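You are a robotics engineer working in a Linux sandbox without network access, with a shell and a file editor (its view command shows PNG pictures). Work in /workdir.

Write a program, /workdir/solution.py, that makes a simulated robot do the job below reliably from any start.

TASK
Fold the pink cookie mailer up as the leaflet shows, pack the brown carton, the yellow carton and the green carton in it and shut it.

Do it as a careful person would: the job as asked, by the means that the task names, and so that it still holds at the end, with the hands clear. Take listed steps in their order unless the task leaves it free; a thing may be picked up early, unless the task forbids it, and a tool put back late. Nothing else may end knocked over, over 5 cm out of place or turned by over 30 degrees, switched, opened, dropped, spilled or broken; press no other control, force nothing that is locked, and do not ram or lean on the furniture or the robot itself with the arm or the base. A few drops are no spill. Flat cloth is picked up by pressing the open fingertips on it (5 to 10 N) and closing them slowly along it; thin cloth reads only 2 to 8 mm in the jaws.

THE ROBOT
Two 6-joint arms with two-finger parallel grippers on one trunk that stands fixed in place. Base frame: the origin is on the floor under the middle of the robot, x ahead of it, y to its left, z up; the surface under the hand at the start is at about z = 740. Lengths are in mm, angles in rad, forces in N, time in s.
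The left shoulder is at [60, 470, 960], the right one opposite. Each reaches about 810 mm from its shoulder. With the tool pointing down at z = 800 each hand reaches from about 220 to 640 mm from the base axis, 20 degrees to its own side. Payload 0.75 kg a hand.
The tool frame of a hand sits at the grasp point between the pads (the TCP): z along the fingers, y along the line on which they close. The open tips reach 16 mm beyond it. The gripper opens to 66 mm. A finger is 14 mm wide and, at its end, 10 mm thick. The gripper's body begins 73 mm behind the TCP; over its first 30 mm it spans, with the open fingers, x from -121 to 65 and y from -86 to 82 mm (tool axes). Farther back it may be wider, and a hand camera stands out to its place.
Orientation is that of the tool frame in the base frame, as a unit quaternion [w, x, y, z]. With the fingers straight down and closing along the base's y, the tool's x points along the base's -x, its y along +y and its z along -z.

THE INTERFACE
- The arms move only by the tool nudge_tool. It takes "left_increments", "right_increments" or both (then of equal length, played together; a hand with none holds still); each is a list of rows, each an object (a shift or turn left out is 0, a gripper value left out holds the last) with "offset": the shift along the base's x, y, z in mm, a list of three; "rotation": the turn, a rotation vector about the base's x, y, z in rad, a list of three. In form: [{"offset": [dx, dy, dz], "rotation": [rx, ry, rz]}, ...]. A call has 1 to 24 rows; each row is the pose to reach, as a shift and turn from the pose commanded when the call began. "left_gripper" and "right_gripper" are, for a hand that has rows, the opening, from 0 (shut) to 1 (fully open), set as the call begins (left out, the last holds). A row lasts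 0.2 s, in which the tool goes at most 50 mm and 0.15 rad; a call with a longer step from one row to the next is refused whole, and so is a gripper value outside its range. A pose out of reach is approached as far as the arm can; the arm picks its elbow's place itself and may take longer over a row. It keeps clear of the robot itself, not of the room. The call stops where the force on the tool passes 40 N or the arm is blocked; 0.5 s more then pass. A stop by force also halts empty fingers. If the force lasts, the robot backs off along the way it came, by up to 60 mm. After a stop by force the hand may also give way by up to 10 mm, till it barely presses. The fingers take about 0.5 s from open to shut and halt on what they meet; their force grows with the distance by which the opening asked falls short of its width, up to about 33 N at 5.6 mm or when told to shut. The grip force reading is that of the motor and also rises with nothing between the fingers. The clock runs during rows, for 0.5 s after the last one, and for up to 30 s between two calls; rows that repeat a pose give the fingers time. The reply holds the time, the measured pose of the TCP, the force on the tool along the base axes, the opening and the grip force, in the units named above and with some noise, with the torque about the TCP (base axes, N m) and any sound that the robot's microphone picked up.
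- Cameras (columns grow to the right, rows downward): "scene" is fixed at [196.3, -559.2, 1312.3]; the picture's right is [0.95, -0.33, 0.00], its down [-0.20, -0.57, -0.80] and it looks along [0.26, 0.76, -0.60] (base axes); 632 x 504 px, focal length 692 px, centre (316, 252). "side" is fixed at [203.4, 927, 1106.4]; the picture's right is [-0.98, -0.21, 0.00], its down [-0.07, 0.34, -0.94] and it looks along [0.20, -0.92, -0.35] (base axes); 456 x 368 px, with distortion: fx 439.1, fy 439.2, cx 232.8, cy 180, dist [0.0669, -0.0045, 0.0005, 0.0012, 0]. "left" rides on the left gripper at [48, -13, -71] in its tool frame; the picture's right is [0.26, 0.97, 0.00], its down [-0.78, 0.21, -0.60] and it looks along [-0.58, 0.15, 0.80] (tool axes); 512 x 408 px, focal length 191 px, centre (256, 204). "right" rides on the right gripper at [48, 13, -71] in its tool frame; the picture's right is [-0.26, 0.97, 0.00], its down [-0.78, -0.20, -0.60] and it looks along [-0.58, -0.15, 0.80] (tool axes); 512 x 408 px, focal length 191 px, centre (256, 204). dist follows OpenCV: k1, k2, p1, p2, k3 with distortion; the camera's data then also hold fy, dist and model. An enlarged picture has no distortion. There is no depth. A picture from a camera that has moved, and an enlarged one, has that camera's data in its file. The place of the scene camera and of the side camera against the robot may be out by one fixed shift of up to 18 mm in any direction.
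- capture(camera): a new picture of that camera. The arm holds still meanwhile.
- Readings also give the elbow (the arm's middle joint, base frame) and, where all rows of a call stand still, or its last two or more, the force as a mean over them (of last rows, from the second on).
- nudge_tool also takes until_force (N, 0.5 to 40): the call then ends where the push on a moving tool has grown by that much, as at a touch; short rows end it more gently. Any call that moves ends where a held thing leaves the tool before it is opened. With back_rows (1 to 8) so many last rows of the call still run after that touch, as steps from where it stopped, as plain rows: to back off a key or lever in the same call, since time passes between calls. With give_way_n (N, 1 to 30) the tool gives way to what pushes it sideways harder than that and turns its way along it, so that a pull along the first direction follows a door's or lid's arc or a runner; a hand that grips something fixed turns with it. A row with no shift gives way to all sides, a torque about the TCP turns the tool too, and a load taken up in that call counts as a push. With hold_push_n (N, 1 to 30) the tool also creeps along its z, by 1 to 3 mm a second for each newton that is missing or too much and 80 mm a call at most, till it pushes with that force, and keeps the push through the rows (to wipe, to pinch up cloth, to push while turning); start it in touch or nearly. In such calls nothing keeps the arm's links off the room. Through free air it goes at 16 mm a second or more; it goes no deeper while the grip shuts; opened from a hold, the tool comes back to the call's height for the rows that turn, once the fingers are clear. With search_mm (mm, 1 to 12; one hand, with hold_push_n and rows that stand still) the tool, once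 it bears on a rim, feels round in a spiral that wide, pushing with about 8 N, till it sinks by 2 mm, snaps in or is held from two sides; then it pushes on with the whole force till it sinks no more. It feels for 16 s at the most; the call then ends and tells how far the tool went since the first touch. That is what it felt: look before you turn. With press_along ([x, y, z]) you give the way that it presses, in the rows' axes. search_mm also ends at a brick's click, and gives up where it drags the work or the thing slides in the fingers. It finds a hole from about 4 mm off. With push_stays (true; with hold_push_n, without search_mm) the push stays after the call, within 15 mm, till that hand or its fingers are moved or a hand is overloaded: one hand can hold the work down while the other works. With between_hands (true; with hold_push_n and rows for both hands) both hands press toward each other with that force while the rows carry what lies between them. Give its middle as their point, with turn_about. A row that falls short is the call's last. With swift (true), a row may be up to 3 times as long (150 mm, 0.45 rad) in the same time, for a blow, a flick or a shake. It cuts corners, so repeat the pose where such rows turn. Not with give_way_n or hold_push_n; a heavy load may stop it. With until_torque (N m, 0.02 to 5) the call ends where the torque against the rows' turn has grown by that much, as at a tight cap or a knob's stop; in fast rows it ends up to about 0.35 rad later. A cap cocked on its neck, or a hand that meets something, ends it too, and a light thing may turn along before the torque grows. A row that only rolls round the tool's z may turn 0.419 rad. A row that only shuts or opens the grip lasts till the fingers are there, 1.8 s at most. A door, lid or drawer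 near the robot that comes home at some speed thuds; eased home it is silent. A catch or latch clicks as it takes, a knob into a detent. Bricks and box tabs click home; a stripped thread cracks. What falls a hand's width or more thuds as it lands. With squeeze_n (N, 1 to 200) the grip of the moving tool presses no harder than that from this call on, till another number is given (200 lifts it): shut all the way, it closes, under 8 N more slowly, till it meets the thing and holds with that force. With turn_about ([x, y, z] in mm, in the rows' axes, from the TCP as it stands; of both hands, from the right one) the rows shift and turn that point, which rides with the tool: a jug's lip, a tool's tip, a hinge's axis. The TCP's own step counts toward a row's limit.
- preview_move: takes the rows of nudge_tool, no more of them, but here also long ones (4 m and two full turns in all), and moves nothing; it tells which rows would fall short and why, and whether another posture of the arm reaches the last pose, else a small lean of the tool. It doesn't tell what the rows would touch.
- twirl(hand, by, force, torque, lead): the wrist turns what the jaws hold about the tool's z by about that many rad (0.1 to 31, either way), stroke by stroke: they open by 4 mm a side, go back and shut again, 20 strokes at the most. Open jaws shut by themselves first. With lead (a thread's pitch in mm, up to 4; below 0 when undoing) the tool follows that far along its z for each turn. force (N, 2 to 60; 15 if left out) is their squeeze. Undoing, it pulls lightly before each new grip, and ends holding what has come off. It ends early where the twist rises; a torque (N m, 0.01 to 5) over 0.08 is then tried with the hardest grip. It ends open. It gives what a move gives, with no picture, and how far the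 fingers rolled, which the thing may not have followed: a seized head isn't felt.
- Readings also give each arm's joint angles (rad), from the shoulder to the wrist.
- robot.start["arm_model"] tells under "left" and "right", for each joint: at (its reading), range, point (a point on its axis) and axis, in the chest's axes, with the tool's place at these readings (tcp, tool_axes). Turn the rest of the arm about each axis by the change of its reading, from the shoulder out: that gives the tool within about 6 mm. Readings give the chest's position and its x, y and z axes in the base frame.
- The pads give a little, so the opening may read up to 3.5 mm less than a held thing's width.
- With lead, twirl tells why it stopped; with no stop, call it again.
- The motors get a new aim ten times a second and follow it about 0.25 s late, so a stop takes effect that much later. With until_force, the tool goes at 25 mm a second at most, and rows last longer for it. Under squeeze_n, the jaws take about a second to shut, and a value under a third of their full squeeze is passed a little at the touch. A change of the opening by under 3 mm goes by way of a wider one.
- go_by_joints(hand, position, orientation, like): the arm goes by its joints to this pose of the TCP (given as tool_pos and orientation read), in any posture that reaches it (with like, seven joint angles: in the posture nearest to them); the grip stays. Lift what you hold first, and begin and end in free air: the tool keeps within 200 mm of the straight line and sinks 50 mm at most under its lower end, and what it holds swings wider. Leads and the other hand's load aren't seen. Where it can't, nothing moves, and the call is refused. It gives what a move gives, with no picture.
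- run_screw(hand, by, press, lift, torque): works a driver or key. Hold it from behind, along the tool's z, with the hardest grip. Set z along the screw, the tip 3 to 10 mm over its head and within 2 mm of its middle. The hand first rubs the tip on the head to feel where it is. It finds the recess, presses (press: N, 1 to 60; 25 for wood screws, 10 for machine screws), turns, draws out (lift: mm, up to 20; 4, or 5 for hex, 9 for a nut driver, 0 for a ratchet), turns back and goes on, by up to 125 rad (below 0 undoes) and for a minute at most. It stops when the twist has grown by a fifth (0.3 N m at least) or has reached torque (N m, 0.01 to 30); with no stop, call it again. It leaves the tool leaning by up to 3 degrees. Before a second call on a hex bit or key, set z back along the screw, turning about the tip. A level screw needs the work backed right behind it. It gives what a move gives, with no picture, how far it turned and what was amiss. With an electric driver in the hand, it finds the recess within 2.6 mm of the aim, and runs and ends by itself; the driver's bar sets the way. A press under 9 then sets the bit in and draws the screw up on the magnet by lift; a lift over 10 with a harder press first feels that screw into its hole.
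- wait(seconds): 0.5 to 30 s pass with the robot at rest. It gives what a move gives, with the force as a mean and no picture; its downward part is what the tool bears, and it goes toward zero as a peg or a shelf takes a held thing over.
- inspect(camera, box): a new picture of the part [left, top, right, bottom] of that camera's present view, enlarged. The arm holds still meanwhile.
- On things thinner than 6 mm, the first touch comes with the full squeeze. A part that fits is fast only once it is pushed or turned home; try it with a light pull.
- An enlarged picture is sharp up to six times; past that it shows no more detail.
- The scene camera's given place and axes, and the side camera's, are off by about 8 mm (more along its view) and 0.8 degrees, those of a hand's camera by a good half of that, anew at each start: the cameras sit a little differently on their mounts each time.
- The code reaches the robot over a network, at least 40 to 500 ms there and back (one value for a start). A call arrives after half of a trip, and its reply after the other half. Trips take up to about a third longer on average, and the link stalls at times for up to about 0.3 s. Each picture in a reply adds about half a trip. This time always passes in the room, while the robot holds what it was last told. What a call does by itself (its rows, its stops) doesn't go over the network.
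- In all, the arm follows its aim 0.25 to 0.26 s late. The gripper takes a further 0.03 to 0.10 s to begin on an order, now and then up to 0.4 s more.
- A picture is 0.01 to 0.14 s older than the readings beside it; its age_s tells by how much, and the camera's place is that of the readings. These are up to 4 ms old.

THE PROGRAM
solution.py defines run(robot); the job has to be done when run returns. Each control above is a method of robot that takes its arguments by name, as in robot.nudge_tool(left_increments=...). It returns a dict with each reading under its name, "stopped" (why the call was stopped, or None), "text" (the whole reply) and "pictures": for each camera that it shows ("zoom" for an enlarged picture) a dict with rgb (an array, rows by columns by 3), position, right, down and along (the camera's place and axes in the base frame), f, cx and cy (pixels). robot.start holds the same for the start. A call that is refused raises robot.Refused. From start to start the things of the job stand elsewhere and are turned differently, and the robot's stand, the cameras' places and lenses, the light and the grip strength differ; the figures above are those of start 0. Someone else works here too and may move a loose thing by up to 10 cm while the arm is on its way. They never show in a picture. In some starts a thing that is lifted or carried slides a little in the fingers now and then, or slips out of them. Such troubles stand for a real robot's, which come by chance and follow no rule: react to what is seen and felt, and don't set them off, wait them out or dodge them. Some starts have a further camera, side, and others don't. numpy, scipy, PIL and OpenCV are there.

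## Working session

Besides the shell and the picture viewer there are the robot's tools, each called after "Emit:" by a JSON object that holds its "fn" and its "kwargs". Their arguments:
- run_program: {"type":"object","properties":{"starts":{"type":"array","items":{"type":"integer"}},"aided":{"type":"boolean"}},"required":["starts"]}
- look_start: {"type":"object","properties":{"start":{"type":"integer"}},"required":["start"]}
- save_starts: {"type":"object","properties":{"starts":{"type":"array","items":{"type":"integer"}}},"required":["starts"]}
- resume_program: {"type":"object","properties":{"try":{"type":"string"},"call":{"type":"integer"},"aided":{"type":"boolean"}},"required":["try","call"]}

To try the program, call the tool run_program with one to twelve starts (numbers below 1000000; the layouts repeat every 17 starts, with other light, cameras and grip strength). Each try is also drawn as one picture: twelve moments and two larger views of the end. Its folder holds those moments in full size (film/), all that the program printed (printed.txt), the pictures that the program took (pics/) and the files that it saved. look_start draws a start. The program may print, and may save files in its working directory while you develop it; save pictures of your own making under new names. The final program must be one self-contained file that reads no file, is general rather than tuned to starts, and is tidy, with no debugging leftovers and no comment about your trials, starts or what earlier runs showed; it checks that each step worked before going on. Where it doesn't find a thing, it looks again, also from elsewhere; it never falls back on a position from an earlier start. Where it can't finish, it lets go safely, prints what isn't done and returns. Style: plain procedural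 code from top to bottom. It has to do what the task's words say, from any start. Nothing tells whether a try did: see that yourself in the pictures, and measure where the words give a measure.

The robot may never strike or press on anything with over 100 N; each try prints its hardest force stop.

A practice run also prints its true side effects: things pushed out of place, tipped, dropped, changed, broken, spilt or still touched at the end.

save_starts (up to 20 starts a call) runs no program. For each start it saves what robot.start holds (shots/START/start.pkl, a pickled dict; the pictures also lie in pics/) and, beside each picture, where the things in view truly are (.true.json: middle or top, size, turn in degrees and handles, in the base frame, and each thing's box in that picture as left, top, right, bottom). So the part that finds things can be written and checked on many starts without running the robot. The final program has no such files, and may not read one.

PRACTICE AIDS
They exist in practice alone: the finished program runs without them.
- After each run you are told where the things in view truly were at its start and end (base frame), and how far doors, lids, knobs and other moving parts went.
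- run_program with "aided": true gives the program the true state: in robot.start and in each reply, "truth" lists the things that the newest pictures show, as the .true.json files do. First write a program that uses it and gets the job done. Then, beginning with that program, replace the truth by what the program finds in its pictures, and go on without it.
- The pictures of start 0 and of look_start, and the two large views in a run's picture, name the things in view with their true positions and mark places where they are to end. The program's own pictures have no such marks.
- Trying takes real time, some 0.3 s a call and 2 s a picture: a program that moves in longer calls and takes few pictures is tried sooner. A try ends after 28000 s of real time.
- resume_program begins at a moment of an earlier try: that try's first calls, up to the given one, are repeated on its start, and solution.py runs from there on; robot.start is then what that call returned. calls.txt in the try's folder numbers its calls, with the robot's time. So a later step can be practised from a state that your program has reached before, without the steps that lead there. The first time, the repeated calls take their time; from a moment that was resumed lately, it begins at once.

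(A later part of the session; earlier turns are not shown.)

```bash
cd /workdir; cat f/p3_calib.py; cat runs/114_start103/trace.txt | cut -c1-220 | head -90
```

```text
# ---------------------------------------------------------------- pictures

def camera_axes(camera):
    return np.array([camera["right"], camera["down"], camera["along"]])


def placed(camera, position, axes):
    return dict(camera, position=position, right=axes[0], down=axes[1], along=axes[2])


def hand_camera(hand, q, camera, fix):
    """A hand's camera at its true place for these joint readings."""
    place, axes = true_pose(hand, q, fix)
    position, mount = arms[hand].mount
    return placed(camera, place + axes @ (position + fix[6:9]), mount @ rotation(fix[9:12]).T @ axes.T)


def project(camera, points):
    local = (points - camera["position"]) @ camera_axes(camera).T
    depth = np.maximum(local[..., 2:], 1e-3)
    return local[..., :2] / depth * camera["f"] + (camera["cx"], camera["cy"])


def in_view(camera, pixels, margin=3):
    rows, columns = camera["rgb"].shape[:2]
    return (pixels > margin).all(-1) & (pixels < (columns - margin, rows - margin)).all(-1)


def sample(image, pixels):
    """The image's values at pixel places, interpolated."""
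    grid = np.clip(pixels.reshape(-1, pixels.shape[-2], 2) - 0.5, -1, 5000).astype(np.float32)
    values = cv2.remap(image, grid, None, cv2.INTER_LINEAR, borderMode=cv2.BORDER_REPLICATE)
    return values.reshape(pixels.shape[:-1] + image.shape[2:])


def camera_now(name):
    if name in HANDS:
        return hand_camera(name, read_joints(name), job.cameras[name], arms[name].fix)
    return job.cameras[name]


def white_balance(camera):
    """The gains that make the table grey in a camera's pictures."""
    pixels = project(camera, table_grid(8)[25:115, 36:76]).reshape(-1, 2)
    pixels = pixels[in_view(camera, pixels)]
    if len(pixels) < 100:
        return np.ones(3)
    colours, pink = sample(camera["rgb"], pixels), sample(pinkness(camera["rgb"]), pixels)
    lit = colours.mean(1) > 0.5 * np.percentile(colours.mean(1), 90)
    plain = pink <= max(np.percentile(pink[lit], 95) - 0.05, np.percentile(pink[lit], 10))
    table = np.median(colours[lit & plain], 0)
    return table.mean() / table


def picture(name, points=None):
    """A new picture, enlarged around the points if any are given; None if they aren't in view."""
    camera = camera_now(name)
    if points is None:
        reply = call("capture", camera=name)
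    else:
        size = np.array(camera["rgb"].shape[1::-1])
        pixels = project(camera, points)
        low, high = np.clip(pixels.min(0), 0, size), np.clip(pixels.max(0), 0, size)
        if (high - low).min() < 12:
            return None
        half = size * np.clip(((high - low) / size).max(), 1 / 6, 1) / 2
        middle = np.clip((low + high) / 2, half, size - half)
        reply = call("inspect", camera=name, box=[int(x) for x in (*(middle - half), *(middle + half))])
    shot = next(iter(reply["pictures"].values()))
    camera = camera_now(name)
    view = placed(shot, camera["position"], camera_axes(camera))
    if name not in job.gains:
        job.gains[name] = white_balance(view)
    return dict(view, name=name, rgb=np.clip(view["rgb"] * job.gains[name], 0, 255).astype(np.uint8))


def pinkness(rgb):
    smooth = cv2.GaussianBlur(rgb.astype(np.float32), (0, 0), 0.7)
    return (smooth[..., 0] + smooth[..., 2] - 2 * smooth[..., 1]) / (smooth.sum(2) + 150)


def robot_mask(view):
    """1 where the dark robot hides the room, else 0."""
    pink, grey = pinkness(view["rgb"]), view["rgb"].astype(np.float32).mean(2)
    level = 0.45 * np.median(grey[pink > 0.06]) if (pink > 0.06).any() else 60
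    dark = cv2.morphologyEx((grey < level).astype(np.uint8), cv2.MORPH_OPEN, np.ones((9, 9)))
    return cv2.dilate(dark, np.ones((5, 5))).astype(np.float32)


def edge_normals(view, points, along, outward):
    """Where edge points lie in a picture, and the edges' outward normals there."""
    pixels = project(view, points)
    tangent = project(view, points + 0.5 * along) - pixels
    normals = np.stack([tangent[:, 1], -tangent[:, 0]], 1)
    normals *= np.sign((normals * (project(view, points + 0.5 * outward) - pixels)).sum(1))[:, None]
    return pixels, normals / (np.linalg.norm(normals, axis=1)[:, None] + 1e-9)


def strongest_fall(image, pixels, normals, span):
    """The steepest fall of an image along each normal: its place, its height and the value before it."""
    steps = np.arange(-span - 1.5, span + 1.51, 0.25)
    values = sample(image, pixels[:, None] + normals[:, None] * steps[:, None])
    fall = values[:, :-12] - values[:, 12:]
    rows, best = np.arange(len(fall)), fall.argmax(1)
    near = np.abs(np.arange(fall.shape[1]) - best[:, None]) < 8
    weight = np.clip(fall - 0.7 * fall[rows, best][:, None], 0, None) * near
    offset = (weight * steps[6:-6]).sum(1) / (weight.sum(1) + 1e-9)
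    return pixels + normals * offset[:, None], fall[rows, best], values[rows, best]


# ---------------------------------------------------------------- finding the flat blank

def table_grid(step):
    xs, ys = np.arange(-60, 860, step), np.arange(-560, 700, step)
    return np.stack([*np.meshgrid(xs, ys), np.full((len(ys), len(xs)), TABLE)], -1)


def search_blank(views):
    """The pose at which the blank's shape best covers the pink on the table, and the share that fits."""
    step, half = 5, 58
    grid = table_grid(step)
    evidence = np.zeros(grid.shape[:2], np.float32)
    for view in views:
        signs = np.where(robot_mask(view) > 0, 0, np.where(pinkness(view["rgb"]) > 0.035, 1, -1))
        pixels = project(view, grid)
        evidence += sample(signs.astype(np.float32), pixels) * in_view(view, pixels)
    evidence = cv2.copyMakeBorder(np.clip(evidence, -1, 1), *[half] * 4, cv2.BORDER_CONSTANT)
    best = (-1, None)
    for yaw in range(-180, 180, 4):
        shape = np.zeros((2 * half + 1,) * 2, np.uint8)
        for panel in PANELS.values():
            outline = np.array(panel[3]) @ rz(yaw)[:2, :2].T / step + half
            cv2.fillPoly(shape, [np.round(outline).astype(np.int32)], 1)
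        template = 2.0 * shape - cv2.dilate(shape, np.ones((9, 9)))
        scores = cv2.matchTemplate(evidence, template.astype(np.float32), cv2.TM_CCORR)
        _, score, _, (column, row) = cv2.minMaxLoc(scores)
        best = max(best, (score / np.abs(template).sum(), (*grid[row, column, :2], yaw)))
    return best[1], best[0]


def rim_hits(view, axes, origin, span):
    """The blank's rim in a picture: points of the rim, their normals and the pixels where they show."""
    if "pink" not in view:
        view.update(pink=pinkness(view["rgb"]), hidden=robot_mask(view))
    pixels, normals = edge_normals(view, RIM @ axes.T + origin, np.cross(RIM_NORMALS, UP) @ axes.T,
                                   RIM_NORMALS @ axes.T)
    hits, fall, before = strongest_fall(view["pink"], pixels, normals, span)
    ok = in_view(view, pixels) & (fall > 0.025) & (before > 0.04) & (sample(view["hidden"], hits) < 0.5)
    return RIM[ok], normals[ok], hits[ok]


def fit_blank(view, doubt):
    """The flat blank's pose as a camera sees it that may be turned by doubt degrees; None if unseen."""
    signs = np.where(robot_mask(view) > 0, 0, np.where(pinkness(view["rgb"]) > 0.035, 1, -1))
    signs = cv2.GaussianBlur(signs.astype(np.float32), (0, 0), 2)
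    ticks, eye = np.linspace(-doubt, doubt, 13), view["position"]
    tilts = np.radians([(a, b, c) for a in ticks for b in ticks for c in ticks[::2]]) @ camera_axes(view)
    turns = Rotation.from_rotvec(tilts).as_matrix()

    def seen(margin):
        points = to_base(RIM + margin * RIM_NORMALS)[::2]
        pixels = project(view, np.einsum("kij,nj->kni", turns, points - eye) + eye)
        return sample(signs, pixels) * in_view(view, pixels)

    best, most = None, 30
    for k in np.argsort(-np.minimum(seen(-6), -seen(8)).sum(1))[:3]:
        axes, origin = turns[k] @ job.axes, turns[k] @ (job.origin - eye) + eye
        for span in (16, 10, 7, 5, 3, 2, 1.5):
            points, normals, hits = rim_hits(view, axes, origin, span)
            if len(points) < 20:
                break
            points = points @ axes.T + origin
            middle = points.mean(0)

            def misses(x):
                moved = (points - middle) @ rotation(x[3:] / 200).T + middle + x[:3]
                return np.r_[((project(view, moved) - hits) * normals).sum(1), 0.02 * x]

            fit = least_squares(misses, np.zeros(6), loss="cauchy", f_scale=max(0.4, span / 5))
            turn = rotation(fit.x[3:] / 200)
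            axes, origin = turn @ axes, turn @ (origin - middle) + middle + fit.x[:3]
        else:
            good = (np.abs(fit.fun[:-6]) < 0.7).sum()
            if good > most:
                best, most = (axes, origin), good
    return best


# ---------------------------------------------------------------- calibration

CALIBRATION_POSES = [(0, 0, 0), (40, 10, 40), (15, -30, 85), (-20, 10, 60), (10, -40, 0), (45, -15, -40),
                     (15, 15, -85), (-15, -25, -50)]
FIX_SPREAD = vec(0.015, 0.015, 0.015, 0.05, 0.05, 0.08, 5, 5, 5, 0.01, 0.01, 0.01, 1, 1, 1.5)


def finger_hits(hand, view):
    """The edges of the open fingertips in the hand's own picture, as rim_hits gives them."""
    points, along, outward = [], [], []
    for s in (1, -1):
        half = width(hand) / 2
        a, b, c = vec(4.9, s * (half + 1.2), 15), vec(4.9, s * half, 15), vec(-4.9, s * half, 15)
        for start, end in ((a + vec(2.24, s * 4.97, -11), a), (b, c), (c, c + vec(-6.37, s * 1.68, -16))):
            for k in np.linspace(0.08, 0.92, 10):
                points.append(start + (end - start) * k)
                along.append((end - start) / norm(end - start))
                outward.append(points[-1] - vec(0, s * (half + 3.5), 6))
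    points, along, outward = map(np.array, (points, along, outward))
    place, axes = measured(hand)
    dark = -cv2.GaussianBlur(view["rgb"].astype(np.float32).mean(2), (0, 0), 0.7)
    scale = view["f"] / 190

    def edges(shift):
        return edge_normals(view, points @ axes.T + place + shift, along @ axes.T, outward @ axes.T)

    def contrast(shift):
        pixels, normals = edges(shift)
        step = 2.2 * scale * normals
        return np.minimum(sample(dark, pixels - step) - sample(dark, pixels + step), 40).mean()

    ticks = np.arange(-10, 10.1, 1.25)
    shift = max((vec(a, b, c) @ camera_axes(view) for a in ticks for b in ticks for c in (-6, 0, 6)), key=contrast)
    for span in (3, 1.5, 1, 1):
        pixels, normals = edges(shift)
        hits, fall, _ = strongest_fall(dark, pixels, normals, span * scale)
        ok = (fall > 12) & in_view(view, pixels)
        if ok.sum() < 8:
            break
        shift = least_squares(lambda x: ((edges(x)[0] - hits) * normals).sum(1)[ok] / scale, shift,
                              loss="cauchy", f_scale=0.3).x
    return points[ok], normals[ok] / scale, hits[ok]


def calibration_pose(hand, out, back, roll, chance):
    """A pose near that leaning from which the hand sees the blank and is well clear of everything."""
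    s = SIDE[hand]
    bulk = hand_blocks(hand, OPEN).reshape(-1, 3)
    for tries in range(2000):
        jitter = chance.normal(size=3) * tries / 30
        axes = rx(-s * (out + jitter[0])) @ ry(back + jitter[1]) @ rz(s * roll + jitter[2]) @ FINGERS_DOWN
        place = job.origin + chance.uniform((-80, -80, 100), (100, 220, 140)) * vec(1, s, 1)
        x, _, z = (bulk @ axes.T + place).T
        if z.min() < TABLE + 60 or x.max() > 560 or ((x < 230) & (z < TABLE + 150)).any():
            continue
        eye, ray = place + axes @ arms[hand].mount[0], axes @ vec(-0.3, 0.08 * s, 0.95)
        u, v, _ = to_mailer(eye + ray * (TABLE - eye[2]) / ray[2])
        if -50 < u < 150 and abs(v) < 130:
            q = posture(hand, place, axes)
            if q is not None and q[4] > 0.3:
                return place, axes, ZERO
    return None


def set_fixes(*fixes):
    for (hand, arm), fix in zip(arms.items(), fixes):
        arm.fix = fix
        arm.aim = (*true_pose(hand, arm.q), ZERO)


def fit_fixes(sights):
    """Fits both arms' offsets and the blank's pose to all sights; returns the share of each that fits."""
    start = np.r_[arms["left"].fix, arms["right"].fix, frame(), 0]

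    def misses(x):
        found = []
        for hand, q, view, of_fingers, (points, normals, hits) in sights:
            fix = x[:15] if hand == "left" else x[15:30]
            place, axes = true_pose(hand, q, fix) if of_fingers else (vec(*x[30:32], TABLE + x[33]), rz(x[32]))
            pixels = project(hand_camera(hand, q, view, fix), points @ axes.T + place)
            found.append(((pixels - hits) * normals).sum(1) * (1 if of_fingers else 0.5))
        return found

    spread, centre = np.r_[FIX_SPREAD, FIX_SPREAD, 50, 50, 20, 2], np.r_[np.zeros(30), start[30:]]
    x = least_squares(lambda x: np.concatenate([0.7 * (x - centre) / spread, *misses(x)]), start, loss="soft_l1",
                      f_scale=0.5, x_scale=np.r_[FIX_SPREAD, FIX_SPREAD, 10, 10, 1, 2], max_nfev=30).x
    set_fixes(*(x[:30].reshape(2, 15) - np.r_[np.zeros(14), x[33]]))
    set_frame(*x[30:33])
    return [np.mean(np.abs(miss) < 1.2) for miss in misses(x) if len(miss)]


def parked(hand):
    return vec(320, SIDE[hand] * 340, TABLE + 260), tool_axes(hand, 0, 0, -45), ZERO


def fixed_cameras():
    return [name for name in job.cameras if name not in HANDS]


def fixed_views_of_blank():
    views = [picture(name, to_base(RIM + 45 * RIM_NORMALS)) for name in fixed_cameras()]
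    return [view for view in views if view]


def find_blank():
    """Finds the flat blank roughly, with the fixed cameras or else from above with the hands."""
    swing({hand: parked(hand) for hand in HANDS})
    views = [picture("scene")]
    pose, share = search_blank(views)
    for y in (130, 300, -50):
        if share > 0.55:
            break
        hand = "left" if y > 0 else "right"
        swing({hand: (vec(370, y, TABLE + 300), FINGERS_DOWN, ZERO), OTHER[hand]: parked(OTHER[hand])})
        pose, share = max((pose, share), search_blank([picture("scene")]), search_blank([picture(hand)]),
                          key=lambda found: found[1])
    need(share > 0.3, "the flat mailer isn't to be seen")
    set_frame(*pose)


def gather_sights(hand):
    """What a hand's camera sees of the flat blank and of its own fingers, from many leanings."""
    chance, sights = np.random.default_rng(1), []

    def sight():
        view = picture(hand)
        pose = fit_blank(view, 9)
        if pose:
            sights.append((hand, read_joints(hand), view, False, rim_hits(view, *pose, 1.5)))
        return view

    swing({hand: viewpoint(hand), OTHER[hand]: parked(OTHER[hand])})
    sight()
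    for i, leaning in enumerate(CALIBRATION_POSES):
        pose = calibration_pose(hand, *leaning, chance)
        if pose:
            swing({hand: pose})
            view = sight()
            if i % 4 == 0:
                sights.append((hand, read_joints(hand), view, True, finger_hits(hand, view)))
    place, axes = measured(hand)
    view = picture(hand, vec((0, -55, 15), (0, 55, 15), (-25, 0, 0), (25, 0, 0)) @ axes.T + place)
    sights.append((hand, read_joints(hand), view, True, finger_hits(hand, view)))
    move(hand, shifted(arms[hand].aim, z=80), free=True)
    need(sum(not of_fingers for _, _, _, of_fingers, _ in sights) >= 4, f"the {hand} camera saw too little")
    return sights


def calibrate():
    """Learns where fingers and cameras truly are, from how they see the flat blank."""
    set_fixes(np.zeros(15), np.zeros(15))
    job.gains = {}
    find_blank()
    sights = gather_sights("left") + gather_sights("right")
    swing({hand: parked(hand) for hand in HANDS})
    need(np.mean(np.array(fit_fixes(sights)) > 0.6) > 0.8, "the pictures of the flat mailer don't agree")
    job.trusted = list(HANDS)
    for view in fixed_views_of_blank():
        pose = fit_blank(view, 3)
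        if pose:
            turn = job.axes @ pose[0].T
            position = turn @ (view["position"] - pose[1]) + job.origin
            if norm(position - view["position"]) < 70:
                job.cameras[view["name"]] = placed(job.cameras[view["name"]], position, camera_axes(view) @ turn.T)
                job.trusted.append(view["name"])
==== calibrate
1 t2 find_blank:861<calibrate:907 l tip[-53.3 319.1 254.1] err[ 1.7 -0.7  8.1] F[ 3.1 -2.3  1.6] w66.0 r tip[ -53.1 -358.3  253.9] err[2.  1.4 7.9] F[3.8 2.3 1.2] w66.2 
3 t5 gather_sights:886<calibrate:908 l tip[-16.6 117.6 229. ] err[1.2 0.8 8.8] F[ 2.1 -2.7  0.4] w66.0 r tip[-145.8 -457.6  252.7] err[ 1.  -0.6  6.7] F[3.8 1.7 0.9] w66.2 
5 t8 gather_sights:891<calibrate:908 l tip[ 91.9 -12.3 111.3] err[ 0.7 -0.   8.3] F[-2.7  4.5  0.7] w66.0 
7 t11 gather_sights:891<calibrate:908 l tip[-13.5 -47.2 112.4] err[ 0.4 -0.6  6.9] F[ 3.2 -3.9 -1.6] w66.0 
9 t17 gather_sights:891<calibrate:908 l tip[-9.9 58.6 93.7] err[ -0.7 -10.  -31.8] F[ 1.2 -4.2 -0.8] w66.0 
10 t22 gather_sights:891<calibrate:908 l tip[ -3.3  65.6 135. ] err[ 0.9 -0.8  7.4] F[ 2.  -3.7 -1.4] w66.0 
12 t28 gather_sights:891<calibrate:908 l tip[ 20.5  20.2 134.7] err[53.6 41.5  9.1] F[-1.4  4.3  0.4] w66.0 
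13 t33 gather_sights:891<calibrate:908 l tip[-38.7 -18.7 134.3] err[-0.2 -1.5  8.5] F[-1.8  5.7 -1.1] w66.0 
15 t37 gather_sights:891<calibrate:908 l tip[ 11.1 -22.9 101.4] err[-0.3 -0.8  6.5] F[ 0.3 -3.9 -1.9] w66.0 
17 t43 gather_sights:891<calibrate:908 l tip[ 78.3  48.1 104.1] err[ 0.  -0.2  7.6] F[ 3.  -3.3 -1.7] w66.0 
19 t46 gather_sights:891<calibrate:908 l tip[ 53.2 -64.1 124.9] err[ 0.1 -0.6  8.5] F[-3.2  4.9  0.8] w66.0 
21 t50 gather_sights:891<calibrate:908 l tip[ -6.8  43.8 132.9] err[-0.5 -1.4  7.6] F[ 1.1 -4.5 -1.1] w66.0 
24 t52 gather_sights:898<calibrate:908 l tip[ -6.4  43.6 213.7] err[-0.1 -1.5  8.4] F[ 0.7 -0.5 -2.8] w66.0 
25 t55 gather_sights:886<calibrate:908 l tip[ 38.2 195.  254.1] err[-2.4 -1.1  8.1] F[ 1.3 -2.6 -0.1] w66.0 r tip[-77.2 -87.7 230. ] err[-1.1 -1.4 11.2] F[-3.1 -3.2 -0.9] w66.2 
27 t59 gather_sights:891<calibrate:908 r tip[-41.1 -75.  102.3] err[-0.8 -0.5  8.4] F[-6.9 -6.3 -0.5] w66.2 
29 t62 gather_sights:891<calibrate:908 r tip[ -36.2 -104.5  115.5] err[0.4 0.1 7.9] F[ 4.6  3.4 -1.8] w66.2 
31 t66 gather_sights:891<calibrate:908 r tip[  33.9 -109.8  133.9] err[-1.   0.2  8.8] F[-4.2 -5.1 -0.1] w66.2 
33 t84 gather_sights:891<calibrate:908 r tip[-48.1 -28.7 110.4] err[ 0.5 -0.7  7.6] F[-3.5 -7.2  0.8] w66.2 
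35 t87 gather_sights:891<calibrate:908 r tip[  3.9 -32.9 113.1] err[-1.1 -1.2  8. ] F[-3.6 -6.9  1.3] w66.2 
37 t92 gather_sights:891<calibrate:908 r tip[   1.1 -203.6  111.5] err[-0.8  0.1  6.4] F[ 4.1  1.9 -3. ] w66.2 
39 t97 gather_sights:891<calibrate:908 r tip[ -19.7 -108.1  131.2] err[-0.4 -1.1  9.5] F[-6.7 -5.4 -0.1] w66.2 
41 t103 gather_sights:891<calibrate:908 r tip[-41.6 -76.1 127.7] err[-0.7 -0.2  8.9] F[1.3 2.  2.5] w66.2 
44 t106 gather_sights:898<calibrate:908 r tip[-52.  -88.1 203.6] err[-11.  -12.3   4.9] F[4.1 6.6 1.3] w66.2 
45 t107 regain:223<calibrate:909 
46 t110 calibrate:909<calibrate:2395 l tip[ 39.7 196.1 251.2] err[-0.9  0.   5.2] F[-0.7 -0.9  2.2] w66.0 r tip[  68.7 -396.5  221.9] err[216.5  72.4 -30.3] F[-2.4 -1.4  1.2] w66.2 right hand out of reach, approached as 
47 t111 let_go:2205 l tip[ 40.8 196.5 253.4] err[1.3 0.6 2.2] F[-2.2  1.1 -2.5] w66.0 
48 t112 let_go:2205 r tip[  67.1 -393.   191.6] err[ -1.6   3.3 -30.1] F[ 8.6  4.4 -1.3] w66.2 
49 t114 let_go:2207 r tip[  29.1 -363.7  221.3] err[-43.   -9.3 -27.5] F[ 4.5  2.  -1.7] w66.2 
50 t116 let_go:2208 r tip[  71.2 -410.4  241.1] err[-1.5  4.2 -0.4] F[3.5 1.8 0.8] w66.2 
==== calibrate
51 t116 regain:223<find_blank:861 
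52 t117 regain:223<find_blank:861 
53 t120 find_blank:861<calibrate:907 l tip[ 40.7 196.1 245.6] err[-0.  -0.2 -0.4] F[0.3 0.3 2.5] w66.0 r tip[-144.2 -458.2  246.2] err[ 2.5 -0.8  0.2] F[3.2 1.4 1. ] w66.2 
55 t123 gather_sights:886<calibrate:908 l tip[-17.  117.4 220.8] err[0.6 0.4 0.7] F[ 1.6 -2.8 -0.2] w66.0 r tip[-145.8 -457.8  245.1] err[ 1.  -0.5 -0.9] F[3.4 0.7 0.3] w66.2 
57 t126 gather_sights:891<calibrate:908 l tip[ 92.4 -11.4 103.8] err[1.4 0.7 0.9] F[-3.2  4.9 -0.3] w66.0 
59 t129 gather_sights:891<calibrate:908 l tip[-13.3 -46.  105. ] err[ 0.8  0.5 -0.5] F[ 3.7 -4.  -1.5] w66.0 
61 t135 gather_sights:891<calibrate:908 l tip[-10.4  58.5  85.9] err[ -1.5  -9.9 -39.7] F[ 2.9 -3.9 -1.3] w66.0 
62 t140 gather_sights:891<calibrate:908 l tip[ -4.8  65.9 127.4] err[-0.3 -0.4 -0.1] F[ 1.5 -4.4 -0.5] w66.0 
64 t146 gather_sights:891<calibrate:908 l tip[ 21.7  21.6 127.1] err[54.5 42.8  1.4] F[-1.   3.8  0.7] w66.0 
65 t152 gather_sights:891<calibrate:908 l tip[-40.1 -17.6 125.9] err[-1.3 -0.5  0. ] F[-1.9  6.1 -0.4] w66.0 
67 t155 gather_sights:891<calibrate:908 l tip[ 10.7 -22.   95. ] err[-0.7 -0.2  0.3] F[ 0.2 -4.4 -2.8] w66.0 
69 t161 gather_sights:891<calibrate:908 l tip[77.6 48.5 95.8] err[-0.8  0.  -0.5] F[ 2.8 -3.  -3. ] w66.0 
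71 t165 gather_sights:891<calibrate:908 l tip[ 52.9 -64.  116.8] err[-0.5 -0.6  0.5] F[-3.5  5.1  0. ] w66.0 
73 t168 gather_sights:891<calibrate:908 l tip[ -6.5  44.2 125.4] err[-0.2 -1.2  0. ] F[ 0.5 -3.9 -2.2] w66.0 
76 t171 gather_sights:898<calibrate:908 l tip[ -6.1  42.6 204.1] err[ 0.1 -2.8 -1.3] F[-0.4  0.7 -2.6] w66.0 
77 t174 gather_sights:886<calibrate:908 l tip[ 40.9 196.4 247.9] err[ 0.2 -0.   1.9] F[ 3.  -2.3  1.2] w66.0 r tip[-74.5 -86.1 218.4] err[ 1.5  0.6 -0.3] F[-3.2 -4.2 -0.2] w66.2 
79 t178 gather_sights:891<calibrate:908 r tip[-41.5 -74.9  94.2] err[-0.8 -0.3  0.3] F[-6.5 -6.7  0.2] w66.2 
81 t182 gather_sights:891<calibrate:908 r tip[ -36.7 -106.1  104.8] err[ 0.3 -1.5 -2.8] F[ 5.3  2.9 -1.6] w66.2 
83 t186 gather_sights:891<calibrate:908 r tip[  34.  -108.9  123.1] err[-0.8  0.8 -1.9] F[-3.6 -5.4  0.2] w66.2 
85 t204 gather_sights:891<calibrate:908 r tip[-48.9 -26.8 103.8] err[-0.2  1.1  1.1] F[-4.3 -7.2 -1. ] w66.2 
87 t206 gather_sights:891<calibrate:908 r tip[  5.1 -30.8 104.7] err[ 0.3  1.  -0.2] F[-4.3 -7.2  0.6] w66.2 
89 t212 gather_sights:891<calibrate:908 r tip[   1.5 -203.7  101.7] err[-0.3  0.2 -3.1] F[ 3.6  2.3 -2.1] w66.2 
91 t216 gather_sights:891<calibrate:908 r tip[ -19.2 -107.   122.1] err[0.  0.1 0.5] F[-6.6 -4.4 -0.2] w66.2 
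93 t222 gather_sights:891<calibrate:908 r tip[-40.8 -76.4 119.2] err[ 0.1 -0.3  0.4] F[-4.2 -7.   0.5] w66.2 
96 t226 gather_sights:898<calibrate:908 r tip[-51.  -87.2 192.3] err[-10.  -11.1  -6.5] F[ 1.8  3.7 -0.6] w66.2 
97 t226 regain:223<calibrate:909 
98 t230 calibrate:909<calibrate:2395 l tip[ 40.  197.4 250.2] err[-0.8  1.1  4.2] F[-0.2 -0.8  1.5] w66.0 r tip[  70.6 -392.3  216.7] err[218.2  76.4 -35.1] F[-2.8 -1.5 -0.1] w66.2 right hand out of reach, approached as 
99 t231 let_go:2205 l tip[ 39.3 198.  250.2] err[-0.6  0.5 -0. ] F[-1.6  0.9 -2.3] w66.0 
100 t232 let_go:2205 r tip[  70.1 -385.1  181.6] err[ -0.6   6.7 -34.5] F[8.9 4.7 0. ] w66.2 
101 t233 let_go:2207 r tip[  33.3 -355.4  212.2] err[-40.3  -4.7 -32.3] F[ 4.   1.8 -0.9] w66.2 
102 t235 let_go:2208 r tip[  74.2 -404.2  218.2] err[  0.1   6.9 -23. ] F[ 6.7  4.  -0.4] w66.2 
==== calibrate
103 t236 regain:223<find_blank:861 
104 t237 regain:223<find_blank:861 
105 t240 find_blank:861<calibrate:907 l tip[ 41.8 195.7 247. ] err[ 1.1 -0.7  1. ] F[-2.1  2.   0.3] w66.0 r tip[  65.5 -527.1  332.6] err[216.6 -56.5  72.7] F[-2.7 -0.9  1. ] w66.2 right hand out of reach, approached as
106 t241 let_go:2205 l tip[ 42.2 195.3 247.6] err[ 0.4 -0.4  0.6] F[-0.5  0.9 -2.4] w66.0 
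107 t242 let_go:2205 r tip[  73.6 -528.9  305.5] err[  7.6  -1.7 -26.8] F[ 7.8  2.5 -1.6] w66.2 
==== calibrate
108 t243 regain:223<find_blank:861 
109 t244 regain:223<find_blank:861 
110 t249 find_blank:861<calibrate:907 l tip[ 40.8 195.5 247. ] err[ 0.1 -0.9  1. ] F[ 2.8 -2.3  1.5] w66.0 r tip[-146.  -457.   245.3] err[ 0.8  0.3 -0.7] F[3.8 1.7 1.7] w66.2 
112 t251 gather_sights:886<calibrate:908 l tip[-17.3 117.9 220.4] err[0.3 0.9 0.3] F[ 2.5 -3.6  0.9] w66.0 r tip[-147.1 -456.9  245.1] err[-0.3  0.3 -0.9] F[4.3 1.4 0.8] w66.2 
114 t254 gather_sights:891<calibrate:908 l tip[ 92.4 -11.4 101.4] err[ 1.4  0.6 -1.5] F[-2.3  4.3  0.7] w66.0 
116 t258 gather_sights:891<calibrate:908 l tip[-13.9 -46.  105.3] err[ 0.3  0.4 -0.2] F[ 2.2 -2.9 -2.3] w66.0 
118 t264 gather_sights:891<calibrate:908 l tip[-10.   60.1  85.1] err[ -1.1  -8.4 -40.4] F[ 1.8 -3.5 -0.8] w66.0 
119 t268 gather_sights:891<calibrate:908 l tip[ -4.4  67.2 127. ] err[ 0.   1.  -0.5] F[ 0.8 -4.1 -1.1] w66.0 
121 t275 gather_sights:891<calibrate:908 l tip[ 22.5  22.6 126.5] err[55.3 43.8  0.8] F[-1.1  4.8 -0.1] w66.0 
122 t280 gather_sights:891<calibrate:908 l tip[-39.6 -17.2 125.9] err[-0.8 -0.3  0. ] F[-1.7  5.4 -0.3] w66.0 
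124 t284 gather_sights:891<calibrate:908 l tip[ 12.2 -21.   94.8] err[0.9 0.8 0.1] F[ 0.3 -3.9 -2.9] w66.0 
126 t290 gather_sights:891<calibrate:908 l tip[77.6 48.9 93.7] err[-0.7  0.4 -2.7] F[ 4.2 -3.1 -2.9] w66.0 
128 t294 gather_sights:891<calibrate:908 l tip[ 54.1 -63.7 115.5] err[ 0.7 -0.3 -0.8] F[-2.9  5.8  0.6] w66.0 
130 t298 gather_sights:891<calibrate:908 l tip[ -5.5  45.7 125.3] err[ 0.7  0.3 -0. ] F[ 1.4 -4.2 -0.3] w66.0 
133 t300 gather_sights:898<calibrate:908 l tip[ -6.4  44.9 204.6] err[-0.2 -0.4 -0.8] F[ 0.5  0.8 -2.1] w66.0 
134 t303 gather_sights:886<calibrate:908 l tip[ 40.2 196.3 245. ] err[-0.4 -0.  -1. ] F[ 2.2 -2.9  0.3] w66.0 r tip[-76.4 -86.9 220.3] err[-0.3 -0.2  1.6] F[-2.7 -3.9  0. ] w66.2 
136 t307 gather_sights:891<calibrate:908 r tip[-41.9 -74.5  93.9] err[-1.2  0.2  0. ] F[-6.8 -8.2 -0.5] w66.2 
138 t310 gather_sights:891<calibrate:908 r tip[ -36.7 -105.3  105.4] err[ 0.2 -0.7 -2.3] F[ 6.4  3.2 -2. ] w66.2 
140 t314 gather_sights:891<calibrate:908 r tip[  34.8 -109.4  124.7] err[ 0.1  0.4 -0.2] F[-3.8 -5.5 -0.4] w66.2 
142 t335 gather_sights:891<calibrate:908 r tip[-48.1 -26.9 102.7] err[0.6 1.  0. ] F[-4.4 -6.5  0.9] w66.2 
144 t338 gather_sights:891<calibrate:908 r tip[  5.3 -31.5 106.1] err[0.5 0.3 1.1] F[-3.4 -5.6  0.9] w66.2 
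```

```bash
cd /workdir; for s in 22 44; do echo "#### $s"; awk '/==== shut_side left/{n++} n==1' runs/114_start$s/trace.txt | cut -c1-200 | head -48; done
```

```text
#### 22
==== shut_side left
301 t594 pinch_lid:1701<shut_side:1814 r tip[  84.1 -170.6  143.3] err[-1.7 -0.9 -2. ] F[-4.  -1.1  1.2] w50.1 
302 t595 pinch_lid:1702<shut_side:1814 r tip[  82.9 -147.1   96.4] err[-1.2 -2.   0.9] F[-3.8 -2.6  3.2] w50.1 
305 t598 pinch_lid:1704<shut_side:1814 r tip[ 77.4 -63.8  77.7] err[-0.9 -1.8 -1.1] F[-4.4 -2.2  2.7] w50.1 
306 t600 settle:383<pinch_lid:1705 r tip[ 77.9 -61.1  79.3] err[-0.3  0.9  0.4] F[-4.5 -2.9  3.4] w50.1 
307 t601 pinch_lid:1706<shut_side:1814 r tip[ 78.2 -60.9  78.6] err[-0.   1.1 -0.3] F[ 0.7 -0.8  4.5] w2.4 
308 t602 pinch_lid:1708<shut_side:1814 r tip[ 78.4 -61.3  78.3] err[ 0.1  0.7 -0.6] F[6.5 2.1 6.9] w2.4 
309 t603 look:1207<pinch_lid:1711 l tip[-47.7 103.5 221.4] err[ 2.2 -1.5  1.4] F[-1.5  3.2  0.2] w65.6 
      true [378.1  17.8  -1.2]
      TRUE front=86 back=70 rfe=91 rbe=85
      front=88 back=70 lfe=87 lbe=81 rfe=93 rbe=87 rw=4 ri=3 [379.9  16.5  -1.1]
313 t607 tip_over:1736<shut_side:1816 l tip[  1.  265.3  88.1] err[-1.   0.3 -1.9] F[ 0.4 -0.8  2.4] w0.0 
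314 t609 tip_over:1737<shut_side:1816 r tip[ 79.8 -74.7 103.3] err[-0.3  0.7  0.3] F[2.  0.9 0.6] w2.4 
315 t611 tip_over:1738<shut_side:1816 l tip[ -0.7 193.9  28.9] err[-2.6  1.9 -1.1] F[-2.5  0.8  2.1] w0.0 
316 t614 tip_over:1739<shut_side:1816 l tip[  0.2 178.4  31.7] err[-1.7  2.  -3. ] F[-1.6  1.3 -3.8] w0.0 r tip[ 79.5 -59.   78.9] err[-0.6  0.6  1.2] F[-0.8 -0.8 -2.6] w2.4 
317 t615 right_back_wall:1720<shut_side:1818 r tip[ 78.6 -59.5  77.8] err[-1.6  0.   0.1] F[ 7.6 -2.9 16. ] w2.4 
318 t618 right_back_wall:1721<shut_side:1818 r tip[ 46.  -58.9  83.4] err[-4.2  0.7  0.6] F[ 3.8 -0.5 14.1] w2.4 
319 t619 right_back_wall:1728<shut_side:1818 r tip[ 50.6 -59.2  83.8] err[-6.7  1.   0.9] F[-2.3 -4.8 16.9] w2.4 
320 t620 right_back_wall:1728<shut_side:1818 r tip[ 53.4 -58.7  83.2] err[-6.8  1.5  0.4] F[-3.  -5.7 16.8] w2.4 
321 t626 roll_side:1744<shut_side:1822 l tip[-3.  90.1 87.1] err[3.3 4.6 0.4] F[-1.8  7.3  2.8] w0.0 
322 t627 roll_side:1745<shut_side:1822 l tip[ -5.7 110.4  88.7] err[ 0.6 -1.6  1.7] F[ 3.1 -4.7  1.1] w52.0 
323 t631 roll_side:1746<shut_side:1822 l tip[-1.7 72.8 19. ] err[-1.2 -1.1  1. ] F[-4.   2.5  2.5] w52.3 
324 t633 click_side:1778<shut_side:1823 l tip[-0.2 81.1 18.5] err[-0.3  1.1 -1.5] F[ 1.9 -4.7 -1.8] w36.5 
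325 t634 click_side:1778<shut_side:1823 l tip[-0.7 85.6 20.3] err[-0.7  0.6 -2.7] F[ 3.9 -5.8 -2.5] w23.8 
326 t635 click_side:1778<shut_side:1823 l tip[-0.5 90.4 20. ] err[-0.5  1.4 -6. ] F[ 5.2 -8.9 -4.1] w8.3 
327 t636 click_side:1779<shut_side:1823 l tip[-0.1 90.7 20.3] err[-0.   1.6 -5.7] F[ 6.2 -9.3 10.1] w8.2 
328 t638 click_side:1781<shut_side:1823 l tip[-0.6 91.3 19.7] err[-0.5  2.2 -6.2] F[ 6.8 -9.3 12.5] w8.4 
       b79f86o90
330 t639 click_side:1782<shut_side:1823 l tip[-0.5 91.5 19.4] err[-0.5  2.5 -4.6] F[ 2.3 -5.2 18.7] w8.6 
331 t640 click_side:1781<shut_side:1823 l tip[-0.9 91.1 19.4] err[-0.8  2.  -4.6] F[ 2.8 -4.4 13.9] w8.7 
332 t641 click_side:1782<shut_side:1823 l tip[-0.6 91.2 19.5] err[-0.6  2.1 -1.5] F[ 0.6 -2.6 15.8] w8.8 
333 t642 click_side:1781<shut_side:1823 l tip[-2.1 91.3 14. ] err[-2.1  2.3 -6.9] F[ 1.8 -4.4  9.1] w9.2 
334 t643 click_side:1782<shut_side:1823 l tip[-2.4 91.7 13.1] err[-2.3  2.6 -4.9] F[ 1.5 -6.6  9.9] w9.2 
335 t644 click_side:1785<shut_side:1823 l tip[-3.3 87.8 12.8] err[-3.3  0.7 -5.2] F[-0.2 -0.7 -3.1] w34.1 
336 t645 click_side:1778<shut_side:1823 l tip[-1.8 80.3 19.6] err[-1.8  0.4 -0.4] F[-3.2  4.5  0.6] w36.3 
337 t646 click_side:1778<shut_side:1823 l tip[-1.  85.1 20.4] err[-1.   0.1 -2.6] F[ 3.3 -5.4 -2.5] w20.7 
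338 t648 click_side:1778<shut_side:1823 l tip[-1.3 90.2 20.1] err[-1.3  1.1 -5.8] F[ 5.6 -8.2 -0.8] w8.6 
339 t649 click_side:1779<shut_side:1823 l tip[-1.9 90.8 20.1] err[-1.8  1.7 -5.9] F[ 3.1 -6.2  9.7] w8.5 
340 t650 click_side:1781<shut_side:1823 l tip[-1.8 90.8 20.1] err[-1.7  1.8 -5.8] F[ 3.8 -7.5 10.8] w8.7 
      6o90 b79f86o90
342 t651 click_side:1782<shut_side:1823 l tip[-1.8 90.8 20.1] err[-1.7  1.8 -3.8] F[ 1.2 -4.5 12.5] w8.7 
343 t654 rock:1768<click_side:1784 r tip[ 53.3 -57.9  82.6] err[-6.9  2.4 -0.3] F[4.3 0.5 8.5] w2.7 
344 t656 click_side:1781<shut_side:1823 l tip[-1.5 91.6 19.6] err[-1.5  2.6 -4.4] F[ 2.6 -6.3 15. ] w8.5 
345 t657 click_side:1782<shut_side:1823 l tip[-1.8 91.8 18.2] err[-1.8  2.8 -2.8] F[-1.1 -2.4 15.7] w8.6 
346 t660 rock:1768<click_side:1784 r tip[ 52.4 -57.1  82.6] err[-7.9  3.1 -0.2] F[7.1 2.3 6.9] w2.5 
347 t662 click_side:1781<shut_side:1823 l tip[-2.4 91.2 15.1] err[-2.3  2.1 -5.9] F[ 0.5 -3.8 11.7] w8.7 
348 t663 click_side:1782<shut_side:1823 l tip[-2.7 91.9 13.3] err[-2.7  2.8 -4.7] F[ 0.5 -4.3 12.5] w8.9 
349 t666 rock:1768<click_side:1784 r tip[ 51.9 -56.9  83.2] err[-8.3  3.3  0.3] F[5.6 1.8 7.5] w2.5 
#### 44
==== shut_side left
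268 t552 pinch_lid:1701<shut_side:1814 r tip[  80.9 -169.   148.3] err[-0.9  0.6  1.5] F[-3.8 -1.   2. ] w50.0 
269 t553 pinch_lid:1702<shut_side:1814 r tip[  81.  -146.    97.9] err[ 0.6 -0.9  1. ] F[-3.  -2.3  3.1] w50.0 
272 t556 pinch_lid:1704<shut_side:1814 r tip[ 75.2 -61.8  80.4] err[-0.2  0.2  0.4] F[-3.4 -2.5  2.4] w50.0 
273 t557 pinch_lid:1706<shut_side:1814 r tip[ 76.  -60.9  80.2] err[0.5 1.1 0.2] F[ 0.5 -0.4  4.2] w2.6 
274 t558 pinch_lid:1708<shut_side:1814 r tip[ 77.  -61.6  80.3] err[1.5 0.3 0.3] F[4.5 2.7 7.4] w2.6 
275 t559 look:1207<pinch_lid:1711 l tip[-47.3 104.6 218.8] err[ 1.8 -2.  -0.1] F[ 4.6 -4.3  0.1] w66.0 
      true [377.1  20.1   1. ]
      TRUE front=87 back=72 rfe=86 rbe=82
      front=87 back=71 lfe=84 lbe=81 li=-3 rfe=88 rbe=84 rt=3 [377.4  19.5   0.7]
279 t564 tip_over:1736<shut_side:1816 l tip[  0.5 264.8  91.4] err[-1.2 -0.   1.2] F[ 1.9 -0.3  1.7] w0.1 
280 t566 tip_over:1737<shut_side:1816 r tip[ 77.5 -78.6 106.3] err[-0.2 -0.9  1. ] F[1.8 0.7 0.8] w2.6 
281 t568 tip_over:1738<shut_side:1816 l tip[  0.2 191.5  30. ] err[-1.5 -0.4 -0.2] F[-3.6  1.4  2.6] w0.1 
282 t571 tip_over:1739<shut_side:1816 l tip[  0.7 177.5  33.1] err[-0.9  1.2 -1.7] F[-0.2 -0.2 -4.4] w0.1 r tip[ 77.6 -61.   81.5] err[-0.1  0.5  1.2] F[-0.9 -1.8 -2.3] w2.6 
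283 t572 right_back_wall:1720<shut_side:1818 r tip[ 77.7 -62.   80.8] err[-0.1 -0.5  0.5] F[ 8.6  0.8 15.6] w2.6 
284 t575 right_back_wall:1721<shut_side:1818 r tip[ 47.1 -61.9  84.3] err[-3.  -0.4 -0.2] F[-1.6 -8.3 17.9] w2.6 
285 t576 right_back_wall:1728<shut_side:1818 r tip[ 51.2 -61.   83.2] err[-4.9  0.2 -1.2] F[-2.1 -5.3 16.8] w2.6 
286 t577 right_back_wall:1728<shut_side:1818 r tip[ 54.3 -61.2  84.3] err[-4.8  0.  -0.3] F[-3.  -5.4 17.4] w2.6 
287 t583 roll_side:1744<shut_side:1822 l tip[-1.9 90.2 88.3] err[4.6 4.4 1.6] F[-0.8  7.   3.4] w0.1 
288 t584 roll_side:1745<shut_side:1822 l tip[ -4.7 111.3  90. ] err[ 1.8 -0.9  3.1] F[ 2.9 -4.1  0.3] w51.7 
289 t588 roll_side:1746<shut_side:1822 l tip[-0.8 73.2 19.2] err[-0.1 -1.1  1.3] F[-3.5  4.   2.1] w52.0 
290 t590 click_side:1778<shut_side:1823 l tip[ 0.1 78.9 20.2] err[ 0.3 -1.3  0.3] F[ 1.3 -4.5 -1.8] w36.1 
291 t591 click_side:1778<shut_side:1823 l tip[ 0.9 85.1 20.6] err[ 1.1 -0.2 -2.4] F[ 4.1 -6.  -3.2] w20.3 
292 t592 click_side:1778<shut_side:1823 l tip[ 1.  89.3 22.4] err[ 1.2 -0.  -3.6] F[ 4.5 -8.3 -5. ] w8.2 
293 t593 click_side:1779<shut_side:1823 l tip[-0.  89.5 20.7] err[ 0.2  0.3 -5.2] F[ 5.7 -8.7 11.5] w8.2 
294 t594 click_side:1781<shut_side:1823 l tip[ 0.  89.6 21.7] err[ 0.2  0.3 -4.3] F[ 6.5 -7.4 12.3] w8.5 
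       b81f85o90
296 t596 click_side:1782<shut_side:1823 l tip[ 0.  90.  21.3] err[ 0.2  0.7 -2.7] F[ 4.7 -5.9 16.1] w8.5 
297 t596 click_side:1781<shut_side:1823 l tip[ 0.  90.  21.3] err[ 0.2  0.7 -2.7] F[ 3.4 -5.8 14.6] w9.2 
298 t598 click_side:1782<shut_side:1823 l tip[ 0.1 89.5 21.1] err[0.3 0.3 0.1] F[ 1.6 -5.2 16.6] w9.3 
299 t599 click_side:1781<shut_side:1823 l tip[-1.4 90.  18.3] err[-1.2  0.8 -2.6] F[ 2.4 -4.1 11.6] w9.3 
300 t600 click_side:1782<shut_side:1823 l tip[-1.6 90.3 16. ] err[-1.4  1.1 -2. ] F[ 2.6 -5.6 12.6] w9.4 
301 t602 click_side:1785<shut_side:1823 l tip[-0.5 87.7 17.1] err[-0.2  0.4 -0.9] F[-0.4  0.3 -3.2] w34.7 
302 t603 click_side:1778<shut_side:1823 l tip[-0.8 80.9 18.7] err[-0.5  0.7 -1.3] F[-2.4  4.7  1.5] w35.7 
303 t604 click_side:1778<shut_side:1823 l tip[-0.6 85.2 19.9] err[-0.4 -0.1 -3. ] F[-0.8  1.9 -0.6] w21.8 stopped in row 2 (left hand): the held thing left the tool; the commanded pose is now the meas
304 t606 click_side:1778<shut_side:1823 l tip[ 1.6 83.5 15.8] err[ 1.6 -1.5 -7.3] F[ 3.1 -3.9 -4.1] w22.1 r tip[ 54.  -59.4  83.1] err[-5.3  1.8 -1.3] F[ 5.  -2.7 15.1] w2.5 
305 t607 click_side:1778<shut_side:1823 l tip[ 2.5 89.6 15.8] err[  2.4   0.7 -10.2] F[ 4.9 -6.4 -3. ] w8.8 
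306 t609 click_side:1779<shut_side:1823 l tip[ 2.5 90.1 15.8] err[  2.5   1.1 -10.2] F[ 5.6 -7.1 12.7] w8.8 
307 t610 click_side:1781<shut_side:1823 l tip[ 2.6 89.9 15.8] err[  2.6   0.9 -10.2] F[ 6.1 -7.8 11.6] w8.4 
      5o90 b81f85o90
309 t611 click_side:1782<shut_side:1823 l tip[ 2.1 90.5 15.3] err[ 2.1  1.6 -8.7] F[ 3.7 -4.3 13.1] w8.4 
310 t614 rock:1768<click_side:1784 r tip[ 53.8 -58.2  83.2] err[-5.5  3.  -1.2] F[5.9 0.  4.5] w2.6 
311 t615 click_side:1781<shut_side:1823 l tip[ 2.5 91.6 15.3] err[ 2.4  2.7 -8.7] F[ 1.2 -2.2 13.9] w8.3 
312 t616 click_side:1782<shut_side:1823 l tip[ 2.5 91.6 15.3] err[ 2.4  2.7 -5.7] F[-0.9 -0.9 17.1] w8.3 
313 t620 rock:1768<click_side:1784 r tip[ 53.6 -58.6  82.3] err[-5.7  2.6 -2. ] F[5.5 0.3 4.3] w2.6 
314 t621 click_side:1781<shut_side:1823 l tip[ 2.7 91.3 15.3] err[ 2.6  2.3 -5.7] F[-0.5  0.6 17.3] w8.3 
315 t622 click_side:1782<shut_side:1823 l tip[ 2.7 91.3 15.3] err[ 2.6  2.3 -2.7] F[-0.6  0.4 19.9] w8.3 
316 t626 rock:1768<click_side:1784 r tip[ 53.7 -57.8  83. ] err[-5.7  3.5 -1.3] F[6.1 0.7 4. ] w2.6 
```

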